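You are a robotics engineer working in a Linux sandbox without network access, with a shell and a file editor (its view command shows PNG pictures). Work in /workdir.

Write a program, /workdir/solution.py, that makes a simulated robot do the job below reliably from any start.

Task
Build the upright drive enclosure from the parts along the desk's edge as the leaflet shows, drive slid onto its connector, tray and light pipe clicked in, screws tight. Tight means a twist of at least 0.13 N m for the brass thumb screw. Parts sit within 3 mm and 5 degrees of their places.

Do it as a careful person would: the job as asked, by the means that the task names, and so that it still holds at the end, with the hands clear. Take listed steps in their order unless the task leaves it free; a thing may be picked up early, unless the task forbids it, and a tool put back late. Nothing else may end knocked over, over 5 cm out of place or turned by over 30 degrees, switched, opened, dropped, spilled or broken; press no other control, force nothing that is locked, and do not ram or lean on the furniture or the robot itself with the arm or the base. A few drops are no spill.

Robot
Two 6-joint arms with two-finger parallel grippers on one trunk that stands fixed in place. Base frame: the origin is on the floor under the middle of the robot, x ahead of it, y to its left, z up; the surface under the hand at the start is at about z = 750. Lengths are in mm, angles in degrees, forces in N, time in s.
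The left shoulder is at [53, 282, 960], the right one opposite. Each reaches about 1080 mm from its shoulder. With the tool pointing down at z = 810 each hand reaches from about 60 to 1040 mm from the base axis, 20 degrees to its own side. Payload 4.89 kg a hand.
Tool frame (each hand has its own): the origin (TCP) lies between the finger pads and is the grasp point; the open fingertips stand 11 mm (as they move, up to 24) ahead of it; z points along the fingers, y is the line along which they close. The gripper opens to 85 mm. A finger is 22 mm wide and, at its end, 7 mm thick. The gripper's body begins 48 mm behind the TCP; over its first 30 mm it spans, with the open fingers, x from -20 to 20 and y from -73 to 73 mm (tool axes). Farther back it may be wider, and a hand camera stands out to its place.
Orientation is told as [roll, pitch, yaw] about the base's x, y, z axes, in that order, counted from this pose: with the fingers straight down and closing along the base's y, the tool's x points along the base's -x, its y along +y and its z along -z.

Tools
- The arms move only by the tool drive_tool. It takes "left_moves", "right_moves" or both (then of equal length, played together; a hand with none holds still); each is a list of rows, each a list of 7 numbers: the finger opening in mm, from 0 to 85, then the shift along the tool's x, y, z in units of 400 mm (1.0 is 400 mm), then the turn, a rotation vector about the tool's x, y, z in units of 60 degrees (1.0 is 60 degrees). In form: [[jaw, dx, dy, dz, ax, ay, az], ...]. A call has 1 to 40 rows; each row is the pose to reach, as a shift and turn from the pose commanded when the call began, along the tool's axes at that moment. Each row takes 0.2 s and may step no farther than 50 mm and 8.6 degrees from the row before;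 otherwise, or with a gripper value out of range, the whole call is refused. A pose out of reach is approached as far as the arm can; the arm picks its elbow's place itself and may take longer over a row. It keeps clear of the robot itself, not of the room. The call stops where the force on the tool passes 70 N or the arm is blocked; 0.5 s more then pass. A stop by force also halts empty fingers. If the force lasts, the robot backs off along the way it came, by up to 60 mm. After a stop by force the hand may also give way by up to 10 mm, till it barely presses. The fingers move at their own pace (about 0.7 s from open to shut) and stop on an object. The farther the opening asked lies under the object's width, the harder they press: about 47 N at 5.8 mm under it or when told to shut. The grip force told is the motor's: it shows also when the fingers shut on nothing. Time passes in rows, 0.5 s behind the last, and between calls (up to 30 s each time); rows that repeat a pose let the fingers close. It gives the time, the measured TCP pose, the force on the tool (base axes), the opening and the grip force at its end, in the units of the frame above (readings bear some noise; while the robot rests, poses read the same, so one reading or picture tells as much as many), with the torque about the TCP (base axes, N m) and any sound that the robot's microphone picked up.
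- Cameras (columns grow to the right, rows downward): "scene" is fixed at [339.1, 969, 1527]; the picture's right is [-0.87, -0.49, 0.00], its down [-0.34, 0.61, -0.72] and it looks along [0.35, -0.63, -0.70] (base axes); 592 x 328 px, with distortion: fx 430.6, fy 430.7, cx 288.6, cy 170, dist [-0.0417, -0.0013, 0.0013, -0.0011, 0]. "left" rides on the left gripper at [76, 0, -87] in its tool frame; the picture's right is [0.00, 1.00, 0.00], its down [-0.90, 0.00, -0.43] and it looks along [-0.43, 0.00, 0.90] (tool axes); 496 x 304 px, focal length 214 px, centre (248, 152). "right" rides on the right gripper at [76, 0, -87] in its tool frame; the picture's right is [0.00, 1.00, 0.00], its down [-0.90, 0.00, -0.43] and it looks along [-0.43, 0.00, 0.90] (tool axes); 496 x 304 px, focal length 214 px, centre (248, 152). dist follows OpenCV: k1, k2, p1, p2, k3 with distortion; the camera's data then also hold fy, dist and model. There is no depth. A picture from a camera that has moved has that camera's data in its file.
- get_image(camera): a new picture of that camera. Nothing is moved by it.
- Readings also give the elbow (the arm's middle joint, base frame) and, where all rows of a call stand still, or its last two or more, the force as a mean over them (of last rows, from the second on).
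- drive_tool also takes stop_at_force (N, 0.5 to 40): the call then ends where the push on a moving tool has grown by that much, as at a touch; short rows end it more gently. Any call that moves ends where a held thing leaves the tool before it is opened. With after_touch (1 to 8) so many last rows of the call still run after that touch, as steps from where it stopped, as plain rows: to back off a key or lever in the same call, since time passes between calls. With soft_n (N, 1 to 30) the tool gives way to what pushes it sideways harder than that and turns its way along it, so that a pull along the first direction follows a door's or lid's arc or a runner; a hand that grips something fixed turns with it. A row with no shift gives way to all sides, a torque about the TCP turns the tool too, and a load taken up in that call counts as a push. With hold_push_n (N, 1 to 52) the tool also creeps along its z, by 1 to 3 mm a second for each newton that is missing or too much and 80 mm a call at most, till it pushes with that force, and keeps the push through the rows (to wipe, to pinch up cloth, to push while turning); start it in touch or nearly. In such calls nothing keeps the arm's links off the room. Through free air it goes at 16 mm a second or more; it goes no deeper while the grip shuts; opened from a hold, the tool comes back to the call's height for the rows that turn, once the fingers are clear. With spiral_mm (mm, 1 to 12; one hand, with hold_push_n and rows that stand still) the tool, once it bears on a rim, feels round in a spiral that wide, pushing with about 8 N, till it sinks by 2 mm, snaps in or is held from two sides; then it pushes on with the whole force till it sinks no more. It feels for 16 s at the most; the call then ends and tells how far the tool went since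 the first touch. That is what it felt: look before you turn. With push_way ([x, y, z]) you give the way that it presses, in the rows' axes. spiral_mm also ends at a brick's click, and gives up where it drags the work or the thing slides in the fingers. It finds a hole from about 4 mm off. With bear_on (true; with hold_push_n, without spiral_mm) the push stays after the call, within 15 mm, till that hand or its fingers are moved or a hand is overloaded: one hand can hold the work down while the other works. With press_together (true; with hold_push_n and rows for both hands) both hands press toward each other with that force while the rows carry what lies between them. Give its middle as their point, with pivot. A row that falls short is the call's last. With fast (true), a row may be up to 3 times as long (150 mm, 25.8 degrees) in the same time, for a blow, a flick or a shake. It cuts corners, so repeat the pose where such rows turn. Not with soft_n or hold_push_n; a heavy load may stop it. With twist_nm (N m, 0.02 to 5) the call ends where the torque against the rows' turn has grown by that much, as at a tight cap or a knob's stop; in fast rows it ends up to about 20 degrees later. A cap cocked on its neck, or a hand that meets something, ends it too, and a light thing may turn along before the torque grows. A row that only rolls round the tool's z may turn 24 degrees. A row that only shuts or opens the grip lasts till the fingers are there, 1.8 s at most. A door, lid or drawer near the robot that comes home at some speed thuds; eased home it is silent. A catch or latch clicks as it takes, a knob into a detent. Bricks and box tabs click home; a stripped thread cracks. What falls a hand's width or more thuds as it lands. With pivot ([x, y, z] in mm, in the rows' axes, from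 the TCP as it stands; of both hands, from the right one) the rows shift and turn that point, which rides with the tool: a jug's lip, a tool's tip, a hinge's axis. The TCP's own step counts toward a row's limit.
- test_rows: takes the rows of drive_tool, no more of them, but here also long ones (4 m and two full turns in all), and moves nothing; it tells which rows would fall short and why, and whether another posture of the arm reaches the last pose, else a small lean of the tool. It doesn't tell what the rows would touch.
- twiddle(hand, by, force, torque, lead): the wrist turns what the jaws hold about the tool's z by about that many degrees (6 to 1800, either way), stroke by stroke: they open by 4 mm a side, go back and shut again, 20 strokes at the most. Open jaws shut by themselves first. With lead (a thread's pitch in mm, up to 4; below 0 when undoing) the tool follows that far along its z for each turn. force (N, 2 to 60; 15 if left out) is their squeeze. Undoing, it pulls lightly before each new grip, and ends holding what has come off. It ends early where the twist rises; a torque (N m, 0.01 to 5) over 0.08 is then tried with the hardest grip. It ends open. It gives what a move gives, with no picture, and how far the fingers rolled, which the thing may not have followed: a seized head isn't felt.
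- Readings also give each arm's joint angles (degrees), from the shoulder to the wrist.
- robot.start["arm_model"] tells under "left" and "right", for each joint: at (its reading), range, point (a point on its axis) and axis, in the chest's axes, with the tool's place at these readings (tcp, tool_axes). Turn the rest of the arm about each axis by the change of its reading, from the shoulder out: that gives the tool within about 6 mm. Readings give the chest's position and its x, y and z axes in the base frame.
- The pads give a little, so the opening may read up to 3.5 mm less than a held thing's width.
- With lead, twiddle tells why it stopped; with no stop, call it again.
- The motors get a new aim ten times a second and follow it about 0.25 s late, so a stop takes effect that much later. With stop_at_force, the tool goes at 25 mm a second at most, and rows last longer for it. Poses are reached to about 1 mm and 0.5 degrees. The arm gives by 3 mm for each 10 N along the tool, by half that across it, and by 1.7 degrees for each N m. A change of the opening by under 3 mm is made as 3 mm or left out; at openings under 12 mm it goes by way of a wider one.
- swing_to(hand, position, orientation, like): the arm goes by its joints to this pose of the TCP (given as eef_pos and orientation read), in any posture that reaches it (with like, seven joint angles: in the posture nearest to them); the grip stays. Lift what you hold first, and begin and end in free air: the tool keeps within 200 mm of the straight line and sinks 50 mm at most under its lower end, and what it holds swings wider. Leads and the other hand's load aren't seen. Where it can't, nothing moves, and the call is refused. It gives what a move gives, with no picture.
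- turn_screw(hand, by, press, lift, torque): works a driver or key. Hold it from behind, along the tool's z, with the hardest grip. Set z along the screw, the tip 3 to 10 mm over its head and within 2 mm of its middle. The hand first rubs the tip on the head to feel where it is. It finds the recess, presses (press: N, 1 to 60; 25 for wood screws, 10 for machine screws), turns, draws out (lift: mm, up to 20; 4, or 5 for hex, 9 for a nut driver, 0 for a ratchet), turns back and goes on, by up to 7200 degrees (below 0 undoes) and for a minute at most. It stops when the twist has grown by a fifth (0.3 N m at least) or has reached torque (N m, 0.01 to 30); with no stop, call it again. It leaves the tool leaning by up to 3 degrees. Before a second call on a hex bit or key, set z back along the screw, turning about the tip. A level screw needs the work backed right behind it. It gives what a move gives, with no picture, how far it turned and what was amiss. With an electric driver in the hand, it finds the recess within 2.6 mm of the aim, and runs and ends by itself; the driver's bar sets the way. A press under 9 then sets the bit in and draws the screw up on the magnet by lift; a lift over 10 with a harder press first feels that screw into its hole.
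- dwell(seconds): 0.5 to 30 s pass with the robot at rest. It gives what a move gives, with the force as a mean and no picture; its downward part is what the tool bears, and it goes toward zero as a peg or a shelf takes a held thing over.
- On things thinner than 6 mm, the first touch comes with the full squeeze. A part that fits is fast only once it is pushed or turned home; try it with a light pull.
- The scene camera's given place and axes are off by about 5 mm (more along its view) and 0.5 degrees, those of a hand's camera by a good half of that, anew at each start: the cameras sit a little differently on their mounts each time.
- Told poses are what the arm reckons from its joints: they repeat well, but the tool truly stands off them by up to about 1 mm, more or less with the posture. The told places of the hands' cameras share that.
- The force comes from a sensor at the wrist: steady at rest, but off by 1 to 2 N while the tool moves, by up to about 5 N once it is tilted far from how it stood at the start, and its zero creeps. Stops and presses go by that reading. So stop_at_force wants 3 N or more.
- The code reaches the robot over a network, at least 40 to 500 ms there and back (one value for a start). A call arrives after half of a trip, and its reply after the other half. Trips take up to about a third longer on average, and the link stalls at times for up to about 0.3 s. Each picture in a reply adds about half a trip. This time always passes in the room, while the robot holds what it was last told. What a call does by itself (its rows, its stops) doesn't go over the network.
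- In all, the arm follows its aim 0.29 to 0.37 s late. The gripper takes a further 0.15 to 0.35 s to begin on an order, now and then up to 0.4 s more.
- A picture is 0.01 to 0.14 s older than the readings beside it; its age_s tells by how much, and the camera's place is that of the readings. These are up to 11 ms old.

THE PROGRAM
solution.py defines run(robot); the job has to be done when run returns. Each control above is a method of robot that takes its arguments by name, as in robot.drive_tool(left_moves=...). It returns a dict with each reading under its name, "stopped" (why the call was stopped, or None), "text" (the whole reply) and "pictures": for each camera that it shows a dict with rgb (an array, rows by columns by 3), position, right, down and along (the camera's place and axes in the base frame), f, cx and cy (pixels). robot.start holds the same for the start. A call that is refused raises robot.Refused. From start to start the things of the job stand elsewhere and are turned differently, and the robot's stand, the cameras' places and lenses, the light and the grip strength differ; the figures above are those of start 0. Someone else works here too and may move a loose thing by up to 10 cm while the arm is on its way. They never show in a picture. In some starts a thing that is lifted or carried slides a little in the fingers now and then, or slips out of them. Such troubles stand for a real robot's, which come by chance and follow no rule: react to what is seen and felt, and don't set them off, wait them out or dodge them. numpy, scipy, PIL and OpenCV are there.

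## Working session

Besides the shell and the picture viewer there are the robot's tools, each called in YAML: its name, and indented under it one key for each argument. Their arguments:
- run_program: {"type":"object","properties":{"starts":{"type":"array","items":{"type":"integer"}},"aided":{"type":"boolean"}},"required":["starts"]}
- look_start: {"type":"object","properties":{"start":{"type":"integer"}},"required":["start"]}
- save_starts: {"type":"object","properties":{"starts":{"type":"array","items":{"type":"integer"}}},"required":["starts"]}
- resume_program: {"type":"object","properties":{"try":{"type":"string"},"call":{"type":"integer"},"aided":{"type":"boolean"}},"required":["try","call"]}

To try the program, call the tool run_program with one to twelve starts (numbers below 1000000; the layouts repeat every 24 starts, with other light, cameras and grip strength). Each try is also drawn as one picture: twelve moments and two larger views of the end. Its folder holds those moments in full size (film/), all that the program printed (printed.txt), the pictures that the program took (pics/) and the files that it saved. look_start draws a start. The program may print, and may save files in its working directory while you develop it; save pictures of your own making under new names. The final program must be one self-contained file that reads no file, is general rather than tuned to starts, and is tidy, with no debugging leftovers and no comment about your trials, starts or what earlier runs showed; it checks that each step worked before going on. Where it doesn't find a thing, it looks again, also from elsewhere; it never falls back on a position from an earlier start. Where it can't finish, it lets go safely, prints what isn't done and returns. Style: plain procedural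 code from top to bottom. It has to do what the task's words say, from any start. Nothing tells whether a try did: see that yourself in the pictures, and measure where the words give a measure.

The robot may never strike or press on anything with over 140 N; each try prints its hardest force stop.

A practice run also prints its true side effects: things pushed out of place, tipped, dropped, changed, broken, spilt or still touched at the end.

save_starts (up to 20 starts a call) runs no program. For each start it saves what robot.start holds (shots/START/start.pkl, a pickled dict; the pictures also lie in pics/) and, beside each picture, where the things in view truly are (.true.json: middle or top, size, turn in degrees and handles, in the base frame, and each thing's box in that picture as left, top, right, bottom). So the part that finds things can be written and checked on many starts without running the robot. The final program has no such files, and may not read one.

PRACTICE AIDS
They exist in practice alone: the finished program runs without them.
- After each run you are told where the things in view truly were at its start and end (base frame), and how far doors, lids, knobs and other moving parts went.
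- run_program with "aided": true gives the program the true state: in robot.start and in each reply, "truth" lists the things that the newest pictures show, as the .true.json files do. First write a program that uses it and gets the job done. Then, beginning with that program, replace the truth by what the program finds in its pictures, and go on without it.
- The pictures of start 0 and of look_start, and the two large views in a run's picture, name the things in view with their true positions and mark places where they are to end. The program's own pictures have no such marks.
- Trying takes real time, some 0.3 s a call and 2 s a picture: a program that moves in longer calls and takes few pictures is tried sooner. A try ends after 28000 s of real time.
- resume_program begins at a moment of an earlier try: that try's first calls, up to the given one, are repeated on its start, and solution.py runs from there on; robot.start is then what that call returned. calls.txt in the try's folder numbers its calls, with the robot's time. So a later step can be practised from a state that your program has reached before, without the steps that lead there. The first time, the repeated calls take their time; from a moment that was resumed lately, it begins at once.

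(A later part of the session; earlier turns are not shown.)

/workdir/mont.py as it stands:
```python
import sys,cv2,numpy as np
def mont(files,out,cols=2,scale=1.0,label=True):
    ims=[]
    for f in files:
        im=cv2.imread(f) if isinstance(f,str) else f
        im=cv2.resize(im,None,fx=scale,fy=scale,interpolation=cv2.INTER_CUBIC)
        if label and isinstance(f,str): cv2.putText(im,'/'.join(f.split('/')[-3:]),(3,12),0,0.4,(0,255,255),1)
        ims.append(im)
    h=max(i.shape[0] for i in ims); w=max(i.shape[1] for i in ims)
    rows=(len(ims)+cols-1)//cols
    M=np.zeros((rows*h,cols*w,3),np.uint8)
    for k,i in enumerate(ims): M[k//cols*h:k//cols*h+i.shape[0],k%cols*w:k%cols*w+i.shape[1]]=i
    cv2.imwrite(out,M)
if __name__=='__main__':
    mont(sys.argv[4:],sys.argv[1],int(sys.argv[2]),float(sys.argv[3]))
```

```bash
cd /workdir; cat dev/src/10_geometry.py dev/src/20_models.py
```

```text
"""Builds the upright drive enclosure with two arms, guided by the hand cameras.

Lengths are in mm, angles in degrees and forces in N. A pose is a 4 x 4 matrix,
a shape is a union of convex solids, and a body is a pair of shape and pose.
"""
import functools
import itertools
from types import SimpleNamespace

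import cv2
import numpy as np
from numpy.linalg import inv, norm
from scipy.optimize import least_squares
from scipy.spatial import ConvexHull, cKDTree
from scipy.spatial.transform import Rotation


# ---------------------------------------------------------------- geometry

def shift(x=0, y=0, z=0):
    pose = np.eye(4)
    pose[:3, 3] = x, y, z
    return pose


def turn(x=0, y=0, z=0):
    """The pose that turns by this rotation vector."""
    pose = np.eye(4)
    pose[:3, :3] = cv2.Rodrigues(np.radians([x, y, z], dtype=float))[0]
    return pose


def turn_of(pose):
    return Rotation.from_matrix(pose[:3, :3]).as_rotvec(degrees=True)


def nudge(step):
    """The pose made of a shift and a rotation vector, given as six numbers."""
    return shift(*step[:3]) @ turn(*step[3:])


def step_of(pose):
    return np.r_[pose[:3, 3], turn_of(pose)]


def carry(pose, points):
    return points @ pose[:3, :3].T + pose[:3, 3]


def unit(vectors):
    return vectors / (norm(vectors, axis=-1, keepdims=True) + 1e-9)


def box(xs, ys, zs):
    """The corners of a box; a single number stands for a width about zero."""
    spans = [span if np.ndim(span) else (-span / 2, span / 2) for span in (xs, ys, zs)]
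    return np.array(list(itertools.product(*spans)), float)


def ring(diameter, z, x=0, y=0, sides=16):
    angles = np.arange(sides) * 2 * np.pi / sides
    return np.c_[x + diameter / 2 * np.cos(angles), y + diameter / 2 * np.sin(angles), np.full(sides, z)]


def rod(diameter, zs, x=0, y=0, sides=16):
    return np.vstack([ring(diameter, z, x, y, sides) for z in zs])


def both_sides(*solids):
    return [corners * (1, side, 1) for corners in solids for side in (1, -1)]


def make_shape(*solids, marks=(), spacing=2.5):
    """The faces of convex solids, and points along their edges and along loops drawn on them."""
    planes, edges = [], []
    for corners in solids:
        hull = ConvexHull(corners)
        planes.append(np.unique(hull.equations.round(5) + 0.0, axis=0))
        for face, corner in np.ndindex(hull.neighbors.shape):
            other = hull.neighbors[face, corner]
            normals = hull.equations[[face, other], :3]
            if face < other and normals[0] @ normals[1] < 0.999:
                edges.append([*corners[np.delete(hull.simplices[face], corner)], *normals])
    for loop in marks:
        normal = unit(np.cross(loop[1] - loop[0], loop[2] - loop[1]))
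        edges += [[a, b, normal, normal] for a, b in zip(loop, np.roll(loop, -1, axis=0))]
    edges = np.array(edges)
    counts = np.ceil(norm(edges[:, 1] - edges[:, 0], axis=1) / spacing).astype(int)
    share = np.concatenate([(np.arange(count) + 0.5) / count for count in counts])[:, None]
    start, end, first, second = np.repeat(edges, counts, axis=0).transpose(1, 0, 2)
    corners = np.vstack(solids)
    middle = (corners.min(axis=0) + corners.max(axis=0)) / 2
    shape = SimpleNamespace(solids=solids, corners=corners, middle=middle, planes=np.vstack(planes),
                            radius=norm(corners - middle, axis=1).max(),
                            firsts=np.cumsum([0] + [len(faces) for faces in planes[:-1]]))
    points = start + share * (end - start)
    bend = (first * second).sum(axis=1)
    across, left, right = (distance(shape, points + 0.1 * way) > 0
                           for way in (first + second, first - second, second - first))
    real = across & ((bend > 0.999) | (left & right))
    shape.points, shape.along = points[real], unit(end - start)[real]
    shape.normals = np.stack([first, second])[:, real]
    shape.rounded = ((bend > 0.85) & (bend < 0.999))[real]
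    return shape


def distance(shape, points):
    """How far points, in the shape's own frame, lie outside it at least."""
    heights = shape.planes[:, :3] @ points.T + shape.planes[:, 3:]
    return np.maximum.reduceat(heights, shape.firsts).min(axis=0)


def gap(bodies, others, enough=12):
    """The least distance between two groups of bodies, told up to `enough`."""
    least = enough
    for one, other in itertools.product(bodies, others):
        (a, a_pose), (b, b_pose) = one, other
        if norm(carry(a_pose, a.middle) - carry(b_pose, b.middle)) > a.radius + b.radius + least:
            continue
        for (a, a_pose), (b, b_pose) in (one, other), (other, one):
            points = carry(inv(b_pose) @ a_pose, a.points)
            near = (abs(points - b.middle) < b.corners.max(axis=0) - b.middle + enough).all(axis=1)
            if near.any():
                least = min(least, distance(b, points[near]).min())
    return least


def screened(body, eye, points, margin):
    """Which points the body, grown by the margin, hides from the eye."""
    shape, pose = body
    planes = shape.planes @ inv(pose)
    near = (planes[:, :3] @ eye + planes[:, 3] - margin)[:, None]
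    far = planes[:, :3] @ points.T + planes[:, 3:] - margin
    crossing = near / (near - far + 1e-9)
    enter = np.where(near > 0, np.where(far > 0, 2, crossing), 0)
    leave = np.where((near <= 0) & (far > 0), crossing, 1)
    return (np.maximum.reduceat(enter, shape.firsts) < np.minimum.reduceat(leave, shape.firsts)).any(axis=0)


# ---------------------------------------------------------------- the parts

# Each part's frame is parallel to the tray's once it is fitted: x toward the thick post, z up.
DESK = 750
PEGS, POCKETS, SCREW_HOLES, PIPE_HOLE = (-36, 15), (-62, -10, 40), (-104, 104), 68
ARROWS = {'stand': np.array([(59, -36.5, 10), (69.5, -32, 10), (59, -27.5, 10)]),
          'sleeve': np.array([(28, -7.5, 120), (47, 0, 120), (28, 7.5, 120)])}
SHAPES = {
    'stand': make_shape(box(148.6, 82.6, (0, 9.5)), *(np.vstack([rod(9, (9.5, 14.5), x), ring(6, 17, x)]) for x in PEGS),
                        marks=[ARROWS['stand']]),
    'tray': make_shape(
        box(226, 41, (0, 7.5)), box((-113, -95), 34.4, (7.5, 112.5)), box((79, 113), 34.4, (7.5, 112.5)),
        box((-113, -95), 32.6, (112.5, 126)), box((79, 113), 32.6, (112.5, 126)),
        *both_sides(np.vstack([box((-95, 64), (13.8, 17.2), (7.5, 24.5)), box((-95, 64), (16.9, 17.2), (7.5, 26.7))]),
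                    box((64, 79), (15.6, 17.2), (7.5, 28))),
        marks=[*(ring(5, 126, x) for x in SCREW_HOLES), *(ring(9.7, 7.5, x) for x in PEGS),
               *(box(25.3, 25.3, (7.5, 7.5))[[0, 4, 6, 2]] + (x, 0, 0) for x in POCKETS)]),
    'pad': make_shape(box(24, 24, (0, 10)), spacing=1.5),
    'board': make_shape(box(13, 30, (0, 96)), box((-14, -6.5), (7.2, 11.1), (16, 58.5))),
    'drive': make_shape(np.vstack([box((-70.7, 73.5), (-10.4, 12.9), (0, 101.6)), box(147, (-10.4, 12.9), (5, 96.6))]),
                        box(138, (-13, -10.4), (4, 97.6)), marks=[ring(3.1, 101.6, x, 6.6) for x in (-56.5, 3.5, 45)]),
    'wedge': make_shape(box(10.9, 24, (0, 104))),
    'rail': make_shape(box(124, 12, (0, 10)), rod(3, (-4, 0), -50.8), rod(3, (-4, 0), 50.8)),
    'sleeve': make_shape(box(226, 40.5, (118, 120)), *both_sides(box(226, (18.2, 20.25), (0, 118))),
                         marks=[ARROWS['sleeve'], ring(6.3, 120, PIPE_HOLE), *(ring(5.7, 120, x) for x in SCREW_HOLES)]),
    'screw': make_shape(np.vstack([ring(18.3, 12, sides=24), ring(19.5, 0, sides=24)]), rod(4.5, (-11, 0)), spacing=1.5),
    'pipe': make_shape(np.vstack([rod(13, (0, 9.2)), ring(9.5, 11)]), np.vstack([rod(6, (-12.6, 0)), ring(3.8, -15)]),
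                       spacing=1.2),
    'rail holder': make_shape(box(140, 24, (0, 10))),
    'parts holder': make_shape(box(220, 50, (0, 20))),
    'drive holder': make_shape(box(164, 60, (0, 22))),
    'leaflet': make_shape(np.vstack([box(420, 193, (0, 0)), box(420, (42, 42), (265, 265))]), spacing=6),
}


# ---------------------------------------------------------------- the robot's shape

SIDES = {'left': 1, 'right': -1}
DOWN = turn(y=180)
CAMERA = shift(76, 0, -87) @ turn(y=-25.5) @ turn(z=90)
PALM = make_shape(rod(79, (-142, -78), sides=12), rod(92, (-200, -142), sides=8),
                  carry(CAMERA, box(46, 46, (-30, 2))),
                  box((30, 95), 40, (-150, -105)), spacing=8)
WRIST = make_shape(rod(116, (-60, 62), sides=8), spacing=12)
FOREARM = make_shape(rod(116, (-55, 447), sides=8), spacing=20)


def fingertip(opening):
    """How far the fingertips stand ahead of the TCP."""
    return np.sqrt(57.5 ** 2 - (opening / 2 - 5.6) ** 2) - 33


@functools.lru_cache(maxsize=None)
def fingers(opening):
    y, z = opening / 2, fingertip(opening)
    back = [(y + 8, z - 6), (y + 13, z - 17), (y + 15, z - 38), (y + 8, z - 38)]
    links = [(y + 1, z - 38), (y + 15, z - 38), (y + 31, z - 47), (63 + y / 7, -64 - y / 2), (63, -92), (5, -80)]
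    return make_shape(*both_sides(box(22, (y, y + 8), (z - 38, z)),
                                  np.array([(x, *corner) for x in (-8, 8) for corner in back]),
                                  np.array([(x, *corner) for x in (-20, 20) for corner in links])),
                      box(64, 62, (-90, -71)), spacing=4)


def hand_bodies(tool, opening):
    return [(fingers(round(opening)), tool), (PALM, tool)]
```

```bash
cd /workdir; cat dev/src/30_fit.py dev/src/35_calibrate.py dev/src/50_arm.py
```

```text
# ---------------------------------------------------------------- fitting shapes to pictures

LIGHT = ((np.arange(256) / 64) ** 2.2).astype(np.float32)


def project(view, points):
    """Pixels and depths of points of the base frame."""
    local = carry(inv(view.pose), points)
    return view.f * local[..., :2] / np.maximum(local[..., 2:], 1) + view.centre, local[..., 2]


def colours_at(image, pixels):
    return cv2.remap(image, pixels.astype(np.float32), None, cv2.INTER_CUBIC, borderMode=cv2.BORDER_REPLICATE)


def in_sight(view, points, screens=()):
    """Which points lie within the picture, with neither the fingers nor the screens before them."""
    pixels, depth = project(view, points)
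    seen = (depth > 25) & (abs(pixels - view.centre) < view.centre - 3).all(axis=1)
    for body in *view.hand, *screens:
        if seen.any():
            seen[seen] = ~screened(body, view.pose[:3, 3], points[seen], 0.8)
    return seen


def visible_edges(bodies, view, screens=()):
    """Points on the edges in sight, the edges' directions, and which of them border a face that is lit from above."""
    eye, edges = view.pose[:3, 3], []
    for shape, pose in bodies:
        points = carry(pose, shape.points)
        facing = (shape.normals * (carry(inv(pose), eye) - shape.points)).sum(axis=2) > 0
        seen = np.where(shape.rounded, facing[0] != facing[1], facing[0] | facing[1])
        for body in bodies:
            seen[seen] = ~screened(body, eye, points[seen], -0.05)
        seen[seen] = in_sight(view, points[seen], screens)
        lit = (facing & (shape.normals @ pose[2, :3] > 0.6)).any(axis=0)
        edges.append((points[seen], shape.along[seen] @ pose[:3, :3].T, lit[seen]))
    return [np.concatenate(column) for column in zip(*edges)]


def edges_across(view, pixels, tangents, normals, reach):
    """Offsets and weights of the picture's edges that cross the normals within `reach` pixels."""
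    offsets = np.arange(-reach - 1.5, reach + 1.6, 0.5)
    lines, image = pixels[:, None] + offsets[:, None] * normals[:, None], LIGHT[view.rgb]
    strips = np.array([colours_at(image, lines + aside * tangents[:, None]) for aside in (-1.2, 0, 1.2)])
    profile = strips.mean(axis=0)
    rise = norm(profile[:, 3:] - profile[:, :-3], axis=2)
    before, here, after = rise[:, :-2], rise[:, 1:-1], rise[:, 2:]
    skew = norm(strips[2] - strips[0], axis=2)[:, 2:-3]
    level = (abs(profile[:, 4:-1] + profile[:, 1:-4]).mean(axis=2) / 2 + 0.03) ** 0.77
    contrast = np.maximum(0, (here - 0.6 * skew) / level - 0.1) * ((here > before) & (here >= after))
    strongest = cv2.dilate(contrast, np.ones((1, 11)))
    weights = contrast / (contrast + 0.2) * np.minimum(1, 2.5 * contrast / (strongest + 1e-6)) ** 2
    places = offsets[2:-3] + 0.25 + 0.25 * ((after - before) / (2 * here - before - after + 1e-9)).clip(-1, 1)
    best = np.argsort(-weights, axis=1)[:, :2 + reach // 3]
    return np.take_along_axis(places, best, axis=1), np.take_along_axis(weights, best, axis=1)


def edge_cues(view, points, along, lit, frame, reach):
    """For each expected edge point: how a step in the frame moves it, the edges found near it, and its trust."""
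    pixels, _ = project(view, points)
    runs = project(view, points + along)[0] - pixels
    tangents = unit(runs)
    normals = tangents[:, ::-1] * (1, -1)
    slopes = [((project(view, carry(frame @ nudge(step) @ inv(frame), points))[0] - pixels) * normals).sum(axis=1)
              for step in 0.01 * np.eye(6)]
    places, weights = edges_across(view, pixels, tangents, normals, reach)
    near = cKDTree(pixels).query(pixels, 12)[1] % len(pixels)
    apart = ((pixels[near] - pixels[:, None]) * normals[:, None]).sum(axis=2)
    rival = ((abs((tangents[near] * tangents[:, None]).sum(axis=2)) > 0.95)
             & (norm(np.cross(points[near] - points[:, None], along[:, None]), axis=2) > 0.8))
    merged = (rival & (abs(apart) < 2) & (lit[near] >= lit[:, None])).any(axis=1)
    trust = np.minimum(1, 1.5 * norm(runs, axis=1)) * np.where(merged, 0.05, np.where(lit, 1, 0.5))
    if reach <= 3:
        claimed = abs(places[..., None] - apart[:, None]) + 1 < abs(places[..., None])
        weights = weights * ~(claimed & rival[:, None]).any(axis=2)
    return 100 * np.array(slopes).T, places, weights * trust[:, None], trust


def fit(bodies, views, frame, spread, screens=()):
    """Finds the rigid motion, within about `spread` in the frame's axes, that lays the bodies on the pictures' edges.

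    Gives the motion and the share of their edges that the pictures bear out.
    """
    spread = np.array(spread, float)
    total, match = np.zeros(6), 0.0
    depth = min(norm(carry(pose, shape.middle) - view.pose[:3, 3]) for view in views for shape, pose in bodies)
    widest = int(np.clip(2.5 * spread[:3].max() * views[0].f / depth + 3, 4, 18))
    for reach, widths in (widest, (2.5, 2, 1.5, 1, 1, 0.7)), (3, (1.2, 0.8, 0.6)), (3, (0.6, 0.5, 0.5)):
        motion = frame @ nudge(total) @ inv(frame)
        moved = [(shape, motion @ pose) for shape, pose in bodies]
        edges = [(view, *visible_edges(moved, view, screens)) for view in views]
        cues = [edge_cues(*seen, motion @ frame, reach) for seen in edges if len(seen[1]) >= 8]
        if not cues:
            return np.eye(4), 0.0
        every = 1 + sum(len(cue[0]) for cue in cues) // (500 if reach > 3 else 2000)
        slopes, places, weights, trust = (np.concatenate(column)[::every] for column in zip(*cues))
        steps = np.random.default_rng(0).normal(size=(60 if reach > 3 else 1, 6)) * spread
        steps[0] = 0
        for width in widths:
            misses = places - (steps @ slopes.T)[..., None]
            pulls = weights * np.exp(-0.5 * (misses / width) ** 2)
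            miss = np.take_along_axis(misses, pulls.argmax(axis=2)[..., None], axis=2)[..., 0]
            pull = pulls.max(axis=2)
            stiffness = (slopes.T * pull[:, None]) @ slopes + np.diag(spread ** -2)
            force = (pull * miss) @ slopes - (total + steps) / spread ** 2
            steps = steps + np.linalg.solve(stiffness, force[..., None])[..., 0]
        matches = pull.sum(axis=1) / (trust.sum() + 2)
        best = np.argmax(matches - 0.003 * (((total + steps) / spread) ** 2).sum(axis=1))
        total, match = step_of(nudge(total) @ nudge(steps[best])), matches[best]
    return frame @ nudge(total) @ inv(frame), match


def mount_from_parallax(views):
    """The camera's pose on its hand that makes the rays to features seen twice meet."""
    sift = cv2.SIFT_create(700, contrastThreshold=0.02, enable_precise_upscale=True)
    features, pairs = [], []
    for view in views:
        keys, codes = sift.detectAndCompute(cv2.cvtColor(view.rgb, cv2.COLOR_RGB2GRAY), None)
        rays = np.array([[*(key.pt - view.centre) / view.f, 1] for key in keys])
        clear = in_sight(view, carry(view.pose, 300 * rays))
        features.append((view.tool, rays[clear], codes[clear]))
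    for (tool_a, rays_a, codes_a), (tool_b, rays_b, codes_b) in itertools.combinations(features, 2):
        for best, rival in cv2.BFMatcher().knnMatch(codes_a, codes_b, k=2):
            if best.distance < 0.75 * rival.distance:
                pairs.append((rays_a[best.queryIdx], rays_b[best.trainIdx], inv(tool_a) @ tool_b))
    first, second, between = (np.array(column) for column in zip(*pairs))

    def misses(step):
        mount = CAMERA @ nudge(step)
        relative = inv(mount) @ between @ mount
        essential = np.cross(relative[:, :3, 3:], relative[:, :3, :3], axis=1)
        line_a, line_b = np.einsum('nij,nj->ni', essential, second), np.einsum('nij,ni->nj', essential, first)
        off_line = (first * line_a).sum(axis=1) / norm(np.c_[line_a[:, :2], line_b[:, :2]], axis=1)
        return np.r_[views[0].f * off_line, step / (100, 100, 100, 10, 10, 10)]

    step = np.zeros(6)
    for scale in 3, 1, 0.3:
        step = least_squares(misses, step, loss='cauchy', f_scale=scale).x
    return CAMERA @ nudge(step)


def calibrate(views):
    """The camera's pose on its hand: its turn from parallax, its place from the bright sides of the open fingers."""
    mount = mount_from_parallax(views)
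    mount[:3, 3] = CAMERA[:3, 3]
    sides = make_shape(*both_sides(box((7, 11), (43.75, 49), (-26.5, 7.3))), spacing=1)
    from_hand = [SimpleNamespace(**{**vars(view), 'pose': mount, 'hand': []}) for view in views]
    guesses = [shift(z=z) for z in (-5, 0, 5)]
    fits = [(*fit([(sides, guess)], from_hand, guess, (3, 3, 3, 0.001, 0.001, 0.001)), guess) for guess in guesses]
    motion, _, guess = max(fits, key=lambda result: result[1])
    return inv(motion @ guess) @ mount


# ---------------------------------------------------------------- what is known, and moving the arms

class Setback(Exception):
    """A step did not go as planned."""


state = SimpleNamespace()
SHOULDER = np.array([60, 420, 960])
JOINT_RANGES = np.array([(-165, 165), (-90, 108), (10, 160), (-60, 268), (20, 160), (-171, 171)])


def tool(side):
    roll, pitch, yaw = state.reading[side + '_orientation']
    return shift(*state.reading[side + '_eef_pos']) @ turn(z=yaw) @ turn(y=pitch) @ turn(x=roll) @ DOWN


def opening(side):
    return state.reading[side + '_gripper_width']


def force(side):
    return np.array(state.reading[side + '_force'])


def other(side):
    return 'right' if side == 'left' else 'left'


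def held(side):
    return next((thing for thing in state.things if thing.hand == side), None)


def body(thing):
    return SHAPES[thing.kind], thing.pose


def note(reading):
    """Takes in a reply of the robot; held things have moved with their hands."""
    state.reading = reading
    for thing in state.things:
        if thing.hand:
            thing.pose = tool(thing.hand) @ thing.in_hand
    return reading


def mirrored(side, pose):
    mirror = np.diag([1, SIDES[side], 1, 1])
    return mirror @ pose @ mirror


def links(side, angles):
    """Poses of the forearm, the two wrist housings and the tool."""
    forearm = shift(*SHOULDER) @ turn(z=-angles[0]) @ turn(y=angles[1]) @ shift(z=425) @ turn(y=angles[2])
    inner = forearm @ shift(y=-134, z=392) @ turn(y=-angles[3])
    outer = inner @ shift(100) @ turn(x=angles[4] - 90)
    hand = outer @ turn(z=angles[5]) @ DOWN @ shift(z=242)
    return [mirrored(side, pose) for pose in (forearm, inner @ turn(y=90), outer, hand)]


def joints(side, pose):
    """The joint angles that put the tool at the pose, or None where it is out of reach."""
    pose = mirrored(side, pose)
    x, y, z = pose[:3, 3] - 242 * pose[:3, 2] - SHOULDER
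    if np.hypot(x, y) < 250:
        return None
    out = np.sqrt(x * x + y * y - 134 ** 2)
    pan = np.arctan2(-134, out) - np.arctan2(y, x)
    axes = turn(z=np.degrees(pan)) @ pose @ DOWN
    pitch, roll, spin = np.arctan2(axes[0, 2], axes[2, 2]), np.arccos(axes[1, 2].clip(-1, 1)), np.arctan2(*axes[1, :2])
    out, z = out - 100 * np.cos(pitch), z + 100 * np.sin(pitch)
    elbow = np.arccos(np.clip((out * out + z * z - 425 ** 2 - 392 ** 2) / (2 * 425 * 392), -1, 1))
    lift = np.arctan2(out, z) - np.arctan2(392 * np.sin(elbow), 425 + 392 * np.cos(elbow))
    angles = np.degrees([pan, lift, elbow, lift + elbow - pitch, roll, spin])
    return angles if ((angles > JOINT_RANGES[:, 0]) & (angles < JOINT_RANGES[:, 1])).all() else None


def arm_bodies(side, pose, width):
    angles = joints(side, pose)
    arm = [] if angles is None else zip((FOREARM, WRIST, WRIST), links(side, angles))
    return [*hand_bodies(pose, width), *arm]


def lowest(bodies):
    return min(carry(pose, shape.corners)[:, 2].min() for shape, pose in bodies)


def on_desk(*but):
    """The bodies of all things that no hand holds, but for the given ones."""
    return [body(thing) for thing in state.things if not thing.hand and not any(thing is each for each in but)]


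def arm_gap(side, pose, width, obstacles):
    """The room that the arm has at the pose. All but the fingers stay above the height of desk clutter."""
    if joints(side, pose) is None:
        return -np.inf
    jaws, *rest = arm_bodies(side, pose, width)
    room = min(lowest(rest) - DESK - 25, 12 * (lowest([jaws]) - DESK - 0.5))
    return room if room < 0 else min(room, gap([jaws], obstacles), gap(rest, obstacles, 15) - 3)


def drive(side, poses, **options):
    """Moves the tool through the poses. Gives the reason if it was stopped."""
    for first in range(0, len(poses), 40):
        origin = inv(tool(side))
        rows = [[float(state.jaws[side]), *(step_of(origin @ pose) / np.repeat((400, 60), 3)).tolist()]
                for pose in poses[first:first + 40]]
        if note(state.robot.drive_tool(**{side + '_moves': rows}, **options))['stopped']:
            break
    return state.reading['stopped']


def straight(start, goal, stride):
    step = step_of(inv(start) @ goal)
    count = int(max(norm(step[:3]) / stride, norm(step[3:]) / 7)) + 1
    return [start @ nudge(step * (row + 1) / count) for row in range(count)]


def move(side, goal, stride=15, **options):
    return drive(side, straight(tool(side), goal, stride), **options)


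def set_jaws(side, width):
    state.jaws[side] = width
    drive(side, [tool(side)] * 4)


def settle(side, goal, point):
    """Brings a point that rides with the tool, told as it lies at the goal, as near to its place as the arm can."""
    for tolerance in 0.25, 0.3, 0.35, 0.45, 0.6:
        error = point - carry(tool(side) @ inv(goal), point)
        if norm(turn_of(inv(tool(side)) @ goal)) > 0.2 + tolerance:
            move(side, goal, 5)
        elif norm(error * (1, 1, 0.5)) > tolerance:
            move(side, shift(*error) @ tool(side), 5)


def raised(side, pose, height):
    """The pose lifted to the height, and drawn toward the shoulder as far as the reach demands."""
    inward = unit((SHOULDER * (1, SIDES[side], 1) - pose[:3, 3]) * (1, 1, 0))
    poses = (shift(*pull * inward) @ shift(z=max(0, height - pose[2, 3])) @ pose for pull in range(0, 200, 15))
    return next((pose for pose in poses if joints(side, pose) is not None), pose)


def swing(side, start, goal):
    """Poses along which the joints turn evenly."""
    first, last = joints(side, start), joints(side, goal)
    count = int(norm((last - first) / (2, 2, 3.5, 5, 6, 7)) + 1)
    share = np.linspace(0, 1, count + 3)[1:]
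    poses = [start] + [links(side, first + (last - first) * part)[-1] for part in share]
    return [pose for a, b in zip(poses, poses[1:]) for pose in straight(a, b, 40)]


def rest_pose(side):
    return shift(450, 470 * SIDES[side], 1080) @ DOWN


def route(side, goal, obstacles):
    """A way to the goal on which the arm and its load touch nothing, or None."""
    start, load = tool(side), held(side)
    width = max(opening(side), state.jaws[side])

    def room(pose):
        cargo = [(SHAPES[load.kind], pose @ load.in_hand)] if load else []
        return min(arm_gap(side, pose, width, obstacles), gap(cargo, obstacles),
                   lowest(cargo + hand_bodies(pose, width)) - DESK - 25)

    if joints(side, goal) is None or room(goal) < 0:
        return None
    needed = min(10, room(start) - 1, room(goal) - 1)
    for height in 0, max(start[2, 3], goal[2, 3]), 940, 1000, 1060, 1120, 1190:
        up, over = raised(side, start, height), raised(side, goal, height)
        if joints(side, up) is not None:
            poses = straight(start, up, 25) + swing(side, up, over) + straight(over, goal, 25)
            if all(room(pose) >= needed for pose in poses):
                return poses
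    return None


def travel(side, goal):
    """Goes to the goal through free air; the other arm makes way where it has to."""
    def with_other_arm():
        load = held(other(side))
        return (on_desk() + arm_bodies(other(side), tool(other(side)), opening(other(side)))
                + ([body(load)] if load else []))

    poses = route(side, goal, with_other_arm())
    if poses is None:
        raise Setback(f'the {side} arm has no free way')
    if drive(side, poses):
        raise Setback(f'the {side} arm was stopped on its way')


def rest(side):
    if norm((tool(side) - rest_pose(side))[:3, 3]) > 10:
        travel(side, rest_pose(side))


def look(side):
    """Takes a picture with the hand's camera."""
    picture = state.robot.get_image(camera=side)['pictures'][side]
    hand = tool(side)
    axes = Rotation.from_matrix(np.array([picture[axis] for axis in ('right', 'down', 'along')]).T)
    hand[:3, :3] = axes.as_matrix() @ CAMERA[:3, :3].T
    return SimpleNamespace(rgb=np.asarray(picture['rgb'], np.uint8), tool=hand, pose=hand @ state.mounts[side],
                           f=picture['f'], centre=np.array([picture['cx'], picture['cy']]) - 0.5,
                           hand=hand_bodies(hand, opening(side))[:1])
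```

```bash
cd /workdir; cat dev/x_base.py dev/x4.py dev/dv.py; cat runs/017_start18/printed.txt | head -60
```

```text
# ---- dev harness
import pickle, os, sys
np.set_printoptions(precision=2, suppress=True, linewidth=200)
class Spy:
    def __init__(s, robot, n=0): s.r = robot; s.n = n; s.start = robot.start; s.Refused = robot.Refused
    def __getattr__(s, k):
        def f(**kw):
            s.n += 1; r = getattr(s.r, k)(**kw); s.truth = r.get('truth'); return r
        return f
_look = look
def look(side, name=''):
    v = _look(side); v.name = f'{state.robot.n:03d}{name}'
    pickle.dump(dict({k: x for k, x in vars(v).items() if k != 'hand'}, w=opening(side), side=side, truth=state.robot.truth, things=[dict(vars(t)) for t in state.things]), open(f'v{v.name}.pkl', 'wb'))
    return v
def mark(tag):
    print('MARK', tag, state.robot.n)
    pickle.dump({k: v for k, v in vars(state).items() if k not in ('robot', 'reading')} | {'n': state.robot.n}, open(f'mark_{tag}.pkl', 'wb'))
def begin(robot, s=None, resume=None):
    state.robot = Spy(robot); state.reading = robot.start
    if resume:
        d = pickle.load(open('/workdir/runs/' + resume, 'rb')); vars(state).update(d); state.robot.n = d['n']; return
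    state.jaws = dict(left=85, right=85); state.mounts = pickle.load(open(f'/workdir/v/mount{s}.pkl', 'rb'))
    state.things = [SimpleNamespace(kind=k, pose=P, hand=None, seat=None) for k, P in pickle.load(open('/workdir/dev/poses.pkl', 'rb'))[s]]
    t = [t for t in pickle.load(open('/workdir/dev/truth.pkl', 'rb'))[s] if t['name'] == 'enclosure leaflet'][0]
    state.things.append(SimpleNamespace(kind='leaflet', pose=shift(*t['centre'][:2], 750) @ turn(z=t['yaw']), hand=None, seat=None))
def tell(tag, h):
    r = state.reading
    extra = [l for l in r['text'].split('\n') if not l.startswith(('left_', 'right_', 'chest', 't:')) and 'joints allow' not in l]; extra = [l.replace('the force on the tool changed by as much as was asked; the commanded pose now lies on the row'+chr(39)+'s line, as far along as the tool got', 'force') for l in extra]
    print(state.robot.n, tag, r['t'], r[h + '_eef_pos'], r[h + '_orientation'], 'F', r[h + '_force'], r[h + '_torque'], 'w', r[h + '_gripper_width'], r[h + '_finger_force'], *extra)
def the(k, i=0): return [t for t in state.things if t.kind == k][i]
def refit(things, side, sp=(2, 2, .7, .3, .3, 1.5), name='', v=None):
    v = v or look(side, name); F = shift(*carry(things[0].pose, SHAPES[things[0].kind].middle))
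    mo, m = fit([body(t) for t in things], [v], F, sp, [body(t) for t in state.things if not any(t is u for u in things)])
    print('  refit', v.name, things[0].kind, step_of(inv(F) @ mo @ F), round(m, 2))
    for t in things: t.pose = mo @ t.pose
    return v
def inhand(side, v=None):
    t = held(side); v = v or look(side, '_held'); mo, m = fit([body(t)], [v], tool(side), (1, .4, 1, .3, 1.5, .3), on_desk())
    print('  inhand', v.name, step_of(inv(tool(side)) @ mo @ tool(side)), round(m, 2)); t.pose = mo @ t.pose; t.in_hand = inv(tool(side)) @ t.pose
    return v
def G(p, yaw, w, lean=0): return shift(*p) @ turn(z=yaw) @ turn(y=-lean) @ DOWN @ shift(z=-fingertip(w))
def xpick(side, t, g, w, slack=14, up=40, back=60, squeeze=None):
    state.jaws[side] = w + slack; travel(side, t.pose @ g @ shift(z=-back)); refit([t], side)
    T = t.pose @ g; move(side, T @ shift(z=-15)); settle(side, T @ shift(z=-15), T[:3, 3]); move(side, tool(side) @ shift(z=15), 5, stop_at_force=6)
    set_jaws(side, 0 if squeeze is None else w - squeeze); tell('gripped', side)
    I = inv(tool(side)) @ t.pose @ g; t.in_hand = shift(I[0, 3], 0, I[2, 3]) @ turn(y=turn_of(I)[1]) @ inv(g); t.hand = side
    move(side, shift(z=up) @ tool(side), 8); tell('lifted', side); inhand(side)
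def xdrop(side, w, back=50):
    t = held(side); t.hand = None; set_jaws(side, w); tell('released', side); move(side, tool(side) @ shift(z=-back), 10)
def rel(t, base): return step_of(inv(base.pose) @ t.pose)
def xhover(side, seat, base, h, sp=(2, 2, .7, .3, .3, 1.5), point=(0, 0, 0), far=None):
    t = held(side)
    if far is not None:
        travel(side, base[0].pose @ shift(*far) @ seat @ inv(t.in_hand)); v = refit(base, side, sp); inhand(side, v)
    P = base[0].pose @ shift(z=h) @ seat; move(side, P @ inv(t.in_hand), 10); settle(side, P @ inv(t.in_hand), carry(P, np.array(point)))
    print('  aligned', step_of(inv(base[0].pose @ seat) @ t.pose))
def down(side, d, f=5, stride=3): move(side, shift(z=-d) @ tool(side), stride, stop_at_force=f); tell('down', side)
def push(side, n, rows=8, **kw): drive(side, [tool(side)] * rows, hold_push_n=n, push_way=(tool(side)[:3, :3].T @ kw.pop('way', (0, 0, -1))).tolist(), **kw); tell('push', side)
def tru(*names):
    for t in state.robot.truth or []:
        if any(n in t['name'] for n in names) and 'size' in t: print('    true', t['name'], t['centre'], t['yaw'], t['tilt'], t['foot_top_z'])
def best(side, t, gs, w):
    return max(gs, key=lambda g: min(arm_gap(side, t.pose @ g @ shift(z=-b), w + 14, on_desk(t)) for b in (0, 30, 60)) - 0.01 * abs(turn_of(t.pose @ g @ DOWN)[2]))
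def run(robot):
    begin(robot, resume='016_start18/mark_board.pkl'); R, L = 'right', 'left'
    stand, tray = the('stand'), the('tray'); base = [tray, stand, the('board')] + [the('pad', i) for i in range(3)]
    the('board').pose = tray.pose @ shift(71.7, 0, 8)
    for i in range(3): the('pad', i).pose = tray.pose @ shift(POCKETS[2 - i], 0, 4)
    rest(R); d = the('drive')
    xpick(L, d, G((0, 0, 71), 0, 26), 26, up=140, back=75)
    seat = shift(-19, 0, 14)
    travel(L, tray.pose @ shift(0, -70, 125) @ seat @ inv(d.in_hand)); v = refit(base, L); inhand(L, v)
    xhover(L, seat, base, 120); down(L, 100, 6, 6); xhover(L, seat, base, 18); refit(base, L); down(L, 25, 7); print(rel(d, tray)); mark('drive_down')
    state.jaws[R] = 50; g = G((100, 0, 112), 180, 32.6, 30); travel(R, tray.pose @ g @ shift(z=-60)); old = [t.pose for t in base]; v = refit(base, R); tru('archive drive', 'upright tray')
    move(R, tray.pose @ g, 8, stop_at_force=6); settle(R, tray.pose @ g, (tray.pose @ g)[:3, 3]); set_jaws(R, 0); tell('hold', R)
    for t, P in zip(base, old): t.pose = P
    for n in 10, 20, 35, 50:
        push(L, n, 8, way=tray.pose[:3, 0]); print(rel(d, tray)); tell('   other', R)
    look(R); tru('archive drive', 'upright tray', 'board')
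    push(L, 1, 8, way=tray.pose[:3, 0]); xdrop(L, 42, 70); set_jaws(R, 50); move(R, tool(R) @ shift(z=-60)); rest(R)
    v = refit(base, L); refit([d], L, (2, 1, 1, 1, 1, 1), v=v); print(rel(d, tray)); tru('archive drive', 'upright tray', 'board'); print(list(state.reading)); mark('drive')
import os; os.environ['OPENBLAS_NUM_THREADS']='1'
import sys,pickle,glob,time; sys.path[:0]=['/workdir/dev','/workdir']
open('/workdir/dev/lib.py','w').write(''.join(open(f).read() for f in sorted(glob.glob('/workdir/dev/src/*.py'))))
import lib
from lib import *
from mont import mont
np.set_printoptions(precision=2,suppress=True,linewidth=220)
cv2.setNumThreads(1)
def rundir(s): return f'/workdir/runs/{"011" if s<12 else "012"}_start{s}'
TRUTH=pickle.load(open('/workdir/dev/truth.pkl','rb'))
def load_view(f,mount=None,reading=True):
    d=pickle.load(open(f,'rb')); (h,c),=d['pictures'].items(); r=d.get('last',{h+'_gripper_width':85}); reading=reading and 'last' in d
    T=shift(*c['position']); T[:3,:3]=Rotation.from_matrix(np.array([c['right'],c['down'],c['along']]).T).as_matrix()
    tool=T@inv(lib.CAMERA); w=r[h+'_gripper_width']
    if reading: tool[:3,3]=r[h+'_eef_pos']
    return SimpleNamespace(rgb=c['rgb'],told=T,pose=tool@(mount[h] if mount else lib.CAMERA),f=c['f'],centre=np.array([c['cx'],c['cy']])-0.5,hand=hand_bodies(tool,w)[:1],tool=tool,w=w,side=h,name=f.split('/')[-1][:-4],last=r,truth=d.get('truth'))
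def overlay(view,bodies,K=4,screens=(),pad=12,gain=1.3,size=None,centre=None):
    P=project(view,visible_edges(bodies,view,screens)[0])[0]
    if not len(P): return None
    lo=np.maximum(P.min(0)-pad,0).astype(int); hi=np.minimum(P.max(0)+pad,(496,304)).astype(int)
    if centre is not None:
        c=project(view,np.array(centre,float))[0]; lo=np.maximum(c-pad,0).astype(int); hi=np.minimum(c+pad,(496,304)).astype(int)
        if (hi-lo).min()<5: return None
    if size: K=min(size[0]/(hi-lo)[0],size[1]/(hi-lo)[1])
    im=cv2.resize(np.clip(view.rgb[lo[1]:hi[1],lo[0]:hi[0],::-1]*float(gain),0,255).astype(np.uint8),None,fx=K,fy=K,interpolation=cv2.INTER_CUBIC)
    for p in P: cv2.circle(im,tuple(np.round(((p-lo+0.5)*K-0.5)*8).astype(int)),8,(255,0,255),-1,cv2.LINE_AA,3)
    im=im[::-1,::-1].copy(); cv2.putText(im,getattr(view,'name',''),(3,12),0,0.45,(0,255,255),1)
    return im
def ortho(view,P,u,v,K=8):
    U,V=np.meshgrid(np.arange(u[0],u[1],1/K),np.arange(v[1],v[0],-1/K))
    px,_=project(view,carry(P,np.dstack([U,V,0*U])))
    return colours_at(view.rgb.astype(np.float32),px)
def gridded(im,u,v,K=8,gain=1.5,grid=10):
    im=np.clip(im[:,:,::-1]*float(gain),0,255).astype(np.uint8).copy()
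    for a in range(int(np.ceil(u[0]/grid))*grid,int(u[1]),grid):
        cv2.putText(im,str(a),(int((a-u[0])*K)-8,10),0,0.35,(0,255,255),1)
        for b in range(int(np.ceil(v[0]/grid))*grid,int(v[1]),grid):
            cv2.drawMarker(im,(int((a-u[0])*K),int((v[1]-b)*K)),(0,255,255),0,4)
            cv2.putText(im,str(b),(0,int((v[1]-b)*K)+4),0,0.35,(0,255,255),1)
    return im
def mounts(s):
    f=f'/workdir/v/mount{s}.pkl'
    if not os.path.exists(f):
        pickle.dump({h:calibrate([load_view(g) for g in sorted(glob.glob(rundir(s)+f'/{h}?.pkl'))]) for h in SIDES},open(f,'wb'))
    return pickle.load(open(f,'rb'))
def survey_views(s):
    m=mounts(s); return [load_view(g,m) for h in SIDES for g in sorted(glob.glob(rundir(s)+f'/{h}?.pkl'))]
def run_views(run,pat='*'):
    d=glob.glob(f'/workdir/runs/{run}*')[0]; m=mounts(int(d.split('start')[1]))
    return [load_view(g,m) for p in pat.split() for g in sorted(glob.glob(f'{d}/{p}.pkl'))]
NAMES={'enclosure stand':'stand','upright tray':'tray','damper pad':'pad','bridge board':'board','archive drive':'drive','locking wedge':'wedge','drive rail':'rail','upright sleeve':'sleeve','brass thumb screw':'screw','light pipe':'pipe','rail holder':'rail holder','enclosure parts holder':'parts holder','archive drive holder':'drive holder'}
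def guesses(t):
    k=NAMES[t['name']]; sh=SHAPES[k]; C=shift(*t['centre'][:2],np.mean([t['centre'][2],np.mean(t['foot_top_z'])])); y=t['yaw']; B=shift(*-sh.middle)
    if k in('board','drive'): return [C@turn(z=y-90)@B]
    if t['tilt']<30: return [C@turn(z=y)@B]
    if k in('tray','rail'): return [C@turn(z=y)@turn(x=sg*t['tilt'])@B for sg in(1,-1)]
    return [C@turn(z=a)@turn(y=t['tilt'])@B for a in range(0,360,20)]
def fit_truth(t,V,screens=()):
    k=NAMES[t['name']]; sh=SHAPES[k]; R=[]
    for g in guesses(t):
        mo,m=fit([(sh,g)],V,shift(*carry(g,sh.middle)),(1,1,1,2,2,6 if k=='pipe' else 1),screens); R.append((m,0,mo@g,g))
    return max(R,key=lambda r:r[0])
def poses(s): return pickle.load(open('/workdir/dev/poses.pkl','rb'))[s]
def pose_of(s,k,i=0): return [P for n,P in poses(s) if n==k][i]
def refit(k,P,V,sp=(1,1,1,.3,.3,1),screens=()):
    mo,m=fit([(SHAPES[k],P)],V,shift(*carry(P,SHAPES[k].middle)),sp,screens); return mo@P,m
def profile(V,P,a,b,u,v,ru,rv,K=20):
    """cross-section: mean edge strength of the line a-b (part frame) shifted by u,v over views"""
    U,W=np.meshgrid(np.arange(*ru,1/K),np.arange(rv[1],rv[0],-1/K)); acc=0
    for view in V:
        im=0
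        for t in np.linspace(0,1,25):
            pts=np.array(a)+(np.subtract(b,a))*t+U[...,None]*u+W[...,None]*v
            im=im+colours_at(16*np.sqrt(view.rgb.astype(np.float32)+10),project(view,carry(P,pts))[0])/25
        im=cv2.GaussianBlur(im,(0,0),2)
        g=np.sqrt((np.gradient(im,axis=0)**2+np.gradient(im,axis=1)**2).sum(2))*K
        acc=acc+g/(g+25)
    return np.repeat((acc/acc.max()*255)[...,None],3,2)
def crop(view,c,r,size=400,gain=1.5):
    c=np.array(c,float); px,d=project(view,c); k=r*view.f/d
    U,W=np.meshgrid(np.linspace(k,-k,size),np.linspace(k,-k,size))
    im=np.clip(colours_at(view.rgb.astype(np.float32),np.dstack([U,W])+px)[:,:,::-1]/255,0,1)**(1/gain)*255
    im=im.astype(np.uint8).copy(); cv2.putText(im,getattr(view,'name',''),(3,12),0,0.45,(0,255,255),1); return im
def xview(run,n):
    f=sorted(glob.glob(f'/workdir/runs/{run}*/v{n}*.pkl'))[0]; v=SimpleNamespace(**pickle.load(open(f,'rb'))); v.hand=hand_bodies(v.tool,v.w)[:1]
    v.things=[SimpleNamespace(**t) for t in v.things]; return v
def thing(v,k,i=0): return [t for t in v.things if t.kind==k][i]
  refit 187 drive [-1.49 -0.3  -1.13  0.26 -0.03  0.34] 0.57
191 gripped 353.6 [728.7, 217.2, 848.8] [-1.4, 0.2, -86.7] F [1.3, 0.2, 1.0] [-0.02, -0.18, -0.06] w 25.8 46.8
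192 lifted 357.9 [729.0, 217.7, 988.8] [-1.7, 0.2, -86.6] F [-0.1, 0.3, -6.0] [-0.07, -0.01, -0.01] w 25.8 46.7
  inhand 193_held [ 0.08 -0.39  0.39 -0.06  0.01  0.01] 0.57
  refit 195 tray [-1.04  0.37  0.   -0.3   0.34  0.1 ] 0.64
  inhand 195 [ 0.06  0.02 -0.02 -0.02 -0.   -0.03] 0.6
  aligned [ -0.04   0.03 119.54  -0.36   0.07   0.31]
201 down 373.8 [822.1, 2.7, 890.0] [-0.5, 0.4, -89.9] F [-0.1, 0.7, -6.2] [-0.12, -0.01, 0.02] w 25.8 46.9
  aligned [-0.3  -0.06 18.13  0.14 -0.23 -0.19]
  refit 205 tray [ 0.93  0.12 -0.59 -0.01 -0.3  -0.05] 0.75
206 down 379.3 [821.1, 3.5, 869.0] [-0.2, 0.2, -90.4] F [0.3, 0.6, -5.4] [-0.11, 0.02, 0.01] w 25.8 46.8 stopped in row 9 (left hand): force
[-19.22  -1.19  13.93  -0.27  -0.12  -0.14]
MARK drive_down 206
  refit 209 tray [-0.3   1.09  0.24 -0.01  0.14 -0.07] 0.7
    true upright tray [821.0, -16.0, 823.0] -90.0 0 [760.0, 886.0]
    true archive drive [821.0, 4.0, 825.0] 0.0 90 [774.0, 876.0]
    true archive drive holder [726.0, 217.0, 761.0] -87.0 0 [750.0, 772.0]
216 hold 399.4 [820.7, -126.4, 891.6] [-0.1, -30.1, 90.0] F [-0.9, 0.0, 1.0] [-0.01, -0.03, -0.05] w 34.3 46.3
217 push 401.7 [821.0, -7.0, 869.6] [-0.3, 0.6, -90.4] F [-0.8, 8.5, -4.5] [0.05, 0.07, -0.04] w 25.8 46.5
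[-9.39 -1.41 14.55 -0.36  0.28 -0.14]
217    other 401.7 [821.2, -127.6, 891.4] [-0.1, -30.1, 90.0] F [-0.4, -3.5, 0.9] [0.06, -0.02, -0.02] w 34.3 45.7
218 push 404.0 [822.0, -11.5, 870.2] [-0.4, 1.3, -90.3] F [-1.3, 18.1, -2.2] [0.33, 0.12, -0.07] w 25.8 47.0
[-6.06 -0.56 15.16 -0.46  0.98 -0.04]
218    other 404.0 [821.2, -130.9, 891.4] [-0.1, -29.7, 89.9] F [-0.3, -12.5, 0.5] [-0.06, -0.07, -0.04] w 34.3 45.6
219 push 406.4 [822.9, -18.3, 871.1] [-0.5, 2.0, -90.4] F [-3.2, 34.1, 0.0] [0.67, 0.16, -0.17] w 25.8 46.6
[-0.43  0.21 16.1  -0.56  1.68 -0.13]
219    other 406.4 [822.0, -136.5, 891.5] [-0.1, -29.0, 89.8] F [-0.3, -26.4, 0.4] [-0.27, -0.16, -0.04] w 34.3 46.1
220 push 408.7 [824.0, -26.3, 871.0] [-0.3, 2.6, -90.2] F [-2.5, 48.0, 0.3] [0.79, 0.06, -0.18] w 25.8 46.8
[ 6.57  1.67 16.03 -0.37  2.28  0.06]
220    other 408.7 [822.9, -142.6, 891.7] [-0.2, -28.1, 89.6] F [0.3, -40.4, 0.3] [-0.72, -0.11, -0.03] w 34.3 46.2
    true bridge board [823.0, -102.0, 816.0] 0.0 90 [768.0, 864.0]
    true upright tray [824.0, -33.0, 823.0] -90.0 0 [760.0, 886.0]
    true archive drive [824.0, -24.0, 827.0] 0.0 88 [774.0, 880.0]
    true archive drive holder [726.0, 217.0, 761.0] -87.0 0 [750.0, 772.0]
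222 push 411.2 [821.5, -15.4, 869.9] [-0.1, 0.7, -90.2] F [0.7, 4.1, -2.4] [0.24, -0.06, 0.1] w 25.8 47.3 heard: snap
223 released 413.1 [820.7, -16.9, 868.9] [-0.3, 0.2, -90.2] F [0.3, 0.7, -0.2] [-0.13, 0.06, 0.02] w 42.5 0.1
  refit 229 tray [-0.11 -4.36 -0.32 -0.13  0.04  0.04] 0.72
  refit 229 drive [ 0.44  0.76 -0.82 -0.7  -0.31  0.12] 0.39
[-5.77  0.3  14.36  0.19 -0.19  0.14]
    true bridge board [821.0, -89.0, 816.0] 0.0 90 [768.0, 864.0]
    true upright tray [821.0, -20.0, 823.0] -90.0 0 [760.0, 886.0]
    true archive drive [821.0, -11.0, 825.0] 0.0 90 [774.0, 876.0]
    true archive drive holder [726.0, 217.0, 761.0] -87.0 0 [750.0, 772.0]
['stopped', 'text', 't', 'left_eef_pos', 'left_orientation', 'left_force', 'left_torque', 'left_gripper_width', 'left_finger_force', 'left_joint angles', 'left_elbow', 'right_eef_pos', 'right_orientation', 'right_force', 'right_torque', 'right_gripper_width', 'right_finger_force', 'right_joint angles', 'right_elbow', "right joints allow a turn about the tool's z of", 'chest position', 'chest axes', 'truth', 'pictures']
MARK drive 229
```

```bash
cd /workdir; ls runs/017_start18 runs/017_start18/film | head -50; ls v | head -100; cat dev/x3.py; cat mont.py
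```

```text
runs/017_start18:
calls.txt
film
film.png
mark_drive.pkl
mark_drive_down.pkl
pics
printed.txt
solution.py
v187.pkl
v193_held.pkl
v195.pkl
v205.pkl
v209.pkl
v221.pkl
v229.pkl

runs/017_start18/film:
00_211s.png
01_222s.png
02_235s.png
03_268s.png
04_283s.png
05_300s.png
06_316s.png
07_335s.png
08_354s.png
09_394s.png
10_415s.png
11_430s.png
a.png
b.png
c.png
cal_007_start19_right.npy
drive.png
mount0.pkl
mount1.pkl
mount10.pkl
mount11.pkl
mount12.pkl
mount13.pkl
mount14.pkl
mount15.pkl
mount16.pkl
mount17.pkl
mount18.pkl
mount19.pkl
mount2.pkl
mount20.pkl
mount21.pkl
mount22.pkl
mount23.pkl
mount3.pkl
mount4.pkl
mount5.pkl
mount6.pkl
mount7.pkl
mount8.pkl
mount9.pkl
rail.png
sift_mounts.pkl
wedge.png
def run(robot):
    begin(robot, resume='014_start18/mark_pad1.pkl'); R, L = 'right', 'left'
    stand, tray = the('stand'), the('tray'); base = [tray, stand, the('pad', 0)]; p = the('pad', 1); print((inv(tray.pose) @ p.pose)[:3, 2])
    set_jaws(L, 0); T = tray.pose @ G((19, 0, 15), 180, 0)
    T = tray.pose @ G((19, 0, 15), 0, 0); travel(L, shift(z=40) @ T); move(L, T, 8, stop_at_force=6); settle(L, T, T[:3, 3]); move(L, tray.pose @ G((10.5, 0, 15), 0, 0), 1, stop_at_force=6); tell('nudged', L)
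    move(L, shift(z=50) @ tool(L)); p.pose = tray.pose @ shift(-10, 0, 4); v = refit(base, L); refit([p], L, (1.5, 1.5, 1.5, 3, 3, 3), v=v); print(rel(p, tray)); base.append(p)
    p = the('pad', 2); g = G((0, 0, 6), -90, 24, 8); print('gap', arm_gap(L, p.pose @ g, 38, on_desk(p)))
    xpick(L, p, g, 24, up=60, back=45)
    seat = shift(-62, 0, 4) @ turn(z=-90)
    xhover(L, seat, base, 28, far=(0, 0, 70)); v = refit(base, L); xhover(L, seat, base, 19.5); xdrop(L, 34, 40); p.pose = tray.pose @ seat
    v = refit(base, L); refit([p], L, (1.5, 1.5, 1.5, 3, 3, 3), v=v); print(rel(p, tray)); tru('pad'); base.append(p); rest(L); mark('pads')
    b = the('board'); xpick(R, b, G((-5, 0, 83), 0, 30), 30, up=45)
    seat = shift(71.5, 0, 7.5)
    xhover(R, seat, base, 27, far=(-25, 0, 50)); v = refit(base, R); inhand(R, v); xhover(R, seat, base, 26)
    down(R, 32); print(rel(b, tray)); push(R, 10, 4); print(rel(b, tray)); push(R, 1, 3); xdrop(R, 44, 40)
    v = refit(base, R); refit([b], R, (1.5, 1.5, 1.5, 2, 2, 2), v=v); print(rel(b, tray)); tru('board', 'upright tray'); mark('board')
import sys,cv2,numpy as np
def mont(files,out,cols=2,scale=1.0,label=True):
    ims=[]
    for f in files:
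        im=cv2.imread(f) if isinstance(f,str) else f
        im=cv2.resize(im,None,fx=scale,fy=scale,interpolation=cv2.INTER_CUBIC)
        if label and isinstance(f,str): cv2.putText(im,'/'.join(f.split('/')[-3:]),(3,12),0,0.4,(0,255,255),1)
        ims.append(im)
    h=max(i.shape[0] for i in ims); w=max(i.shape[1] for i in ims)
    rows=(len(ims)+cols-1)//cols
    M=np.zeros((rows*h,cols*w,3),np.uint8)
    for k,i in enumerate(ims): M[k//cols*h:k//cols*h+i.shape[0],k%cols*w:k%cols*w+i.shape[1]]=i
    cv2.imwrite(out,M)
if __name__=='__main__':
    mont(sys.argv[4:],sys.argv[1],int(sys.argv[2]),float(sys.argv[3]))
```

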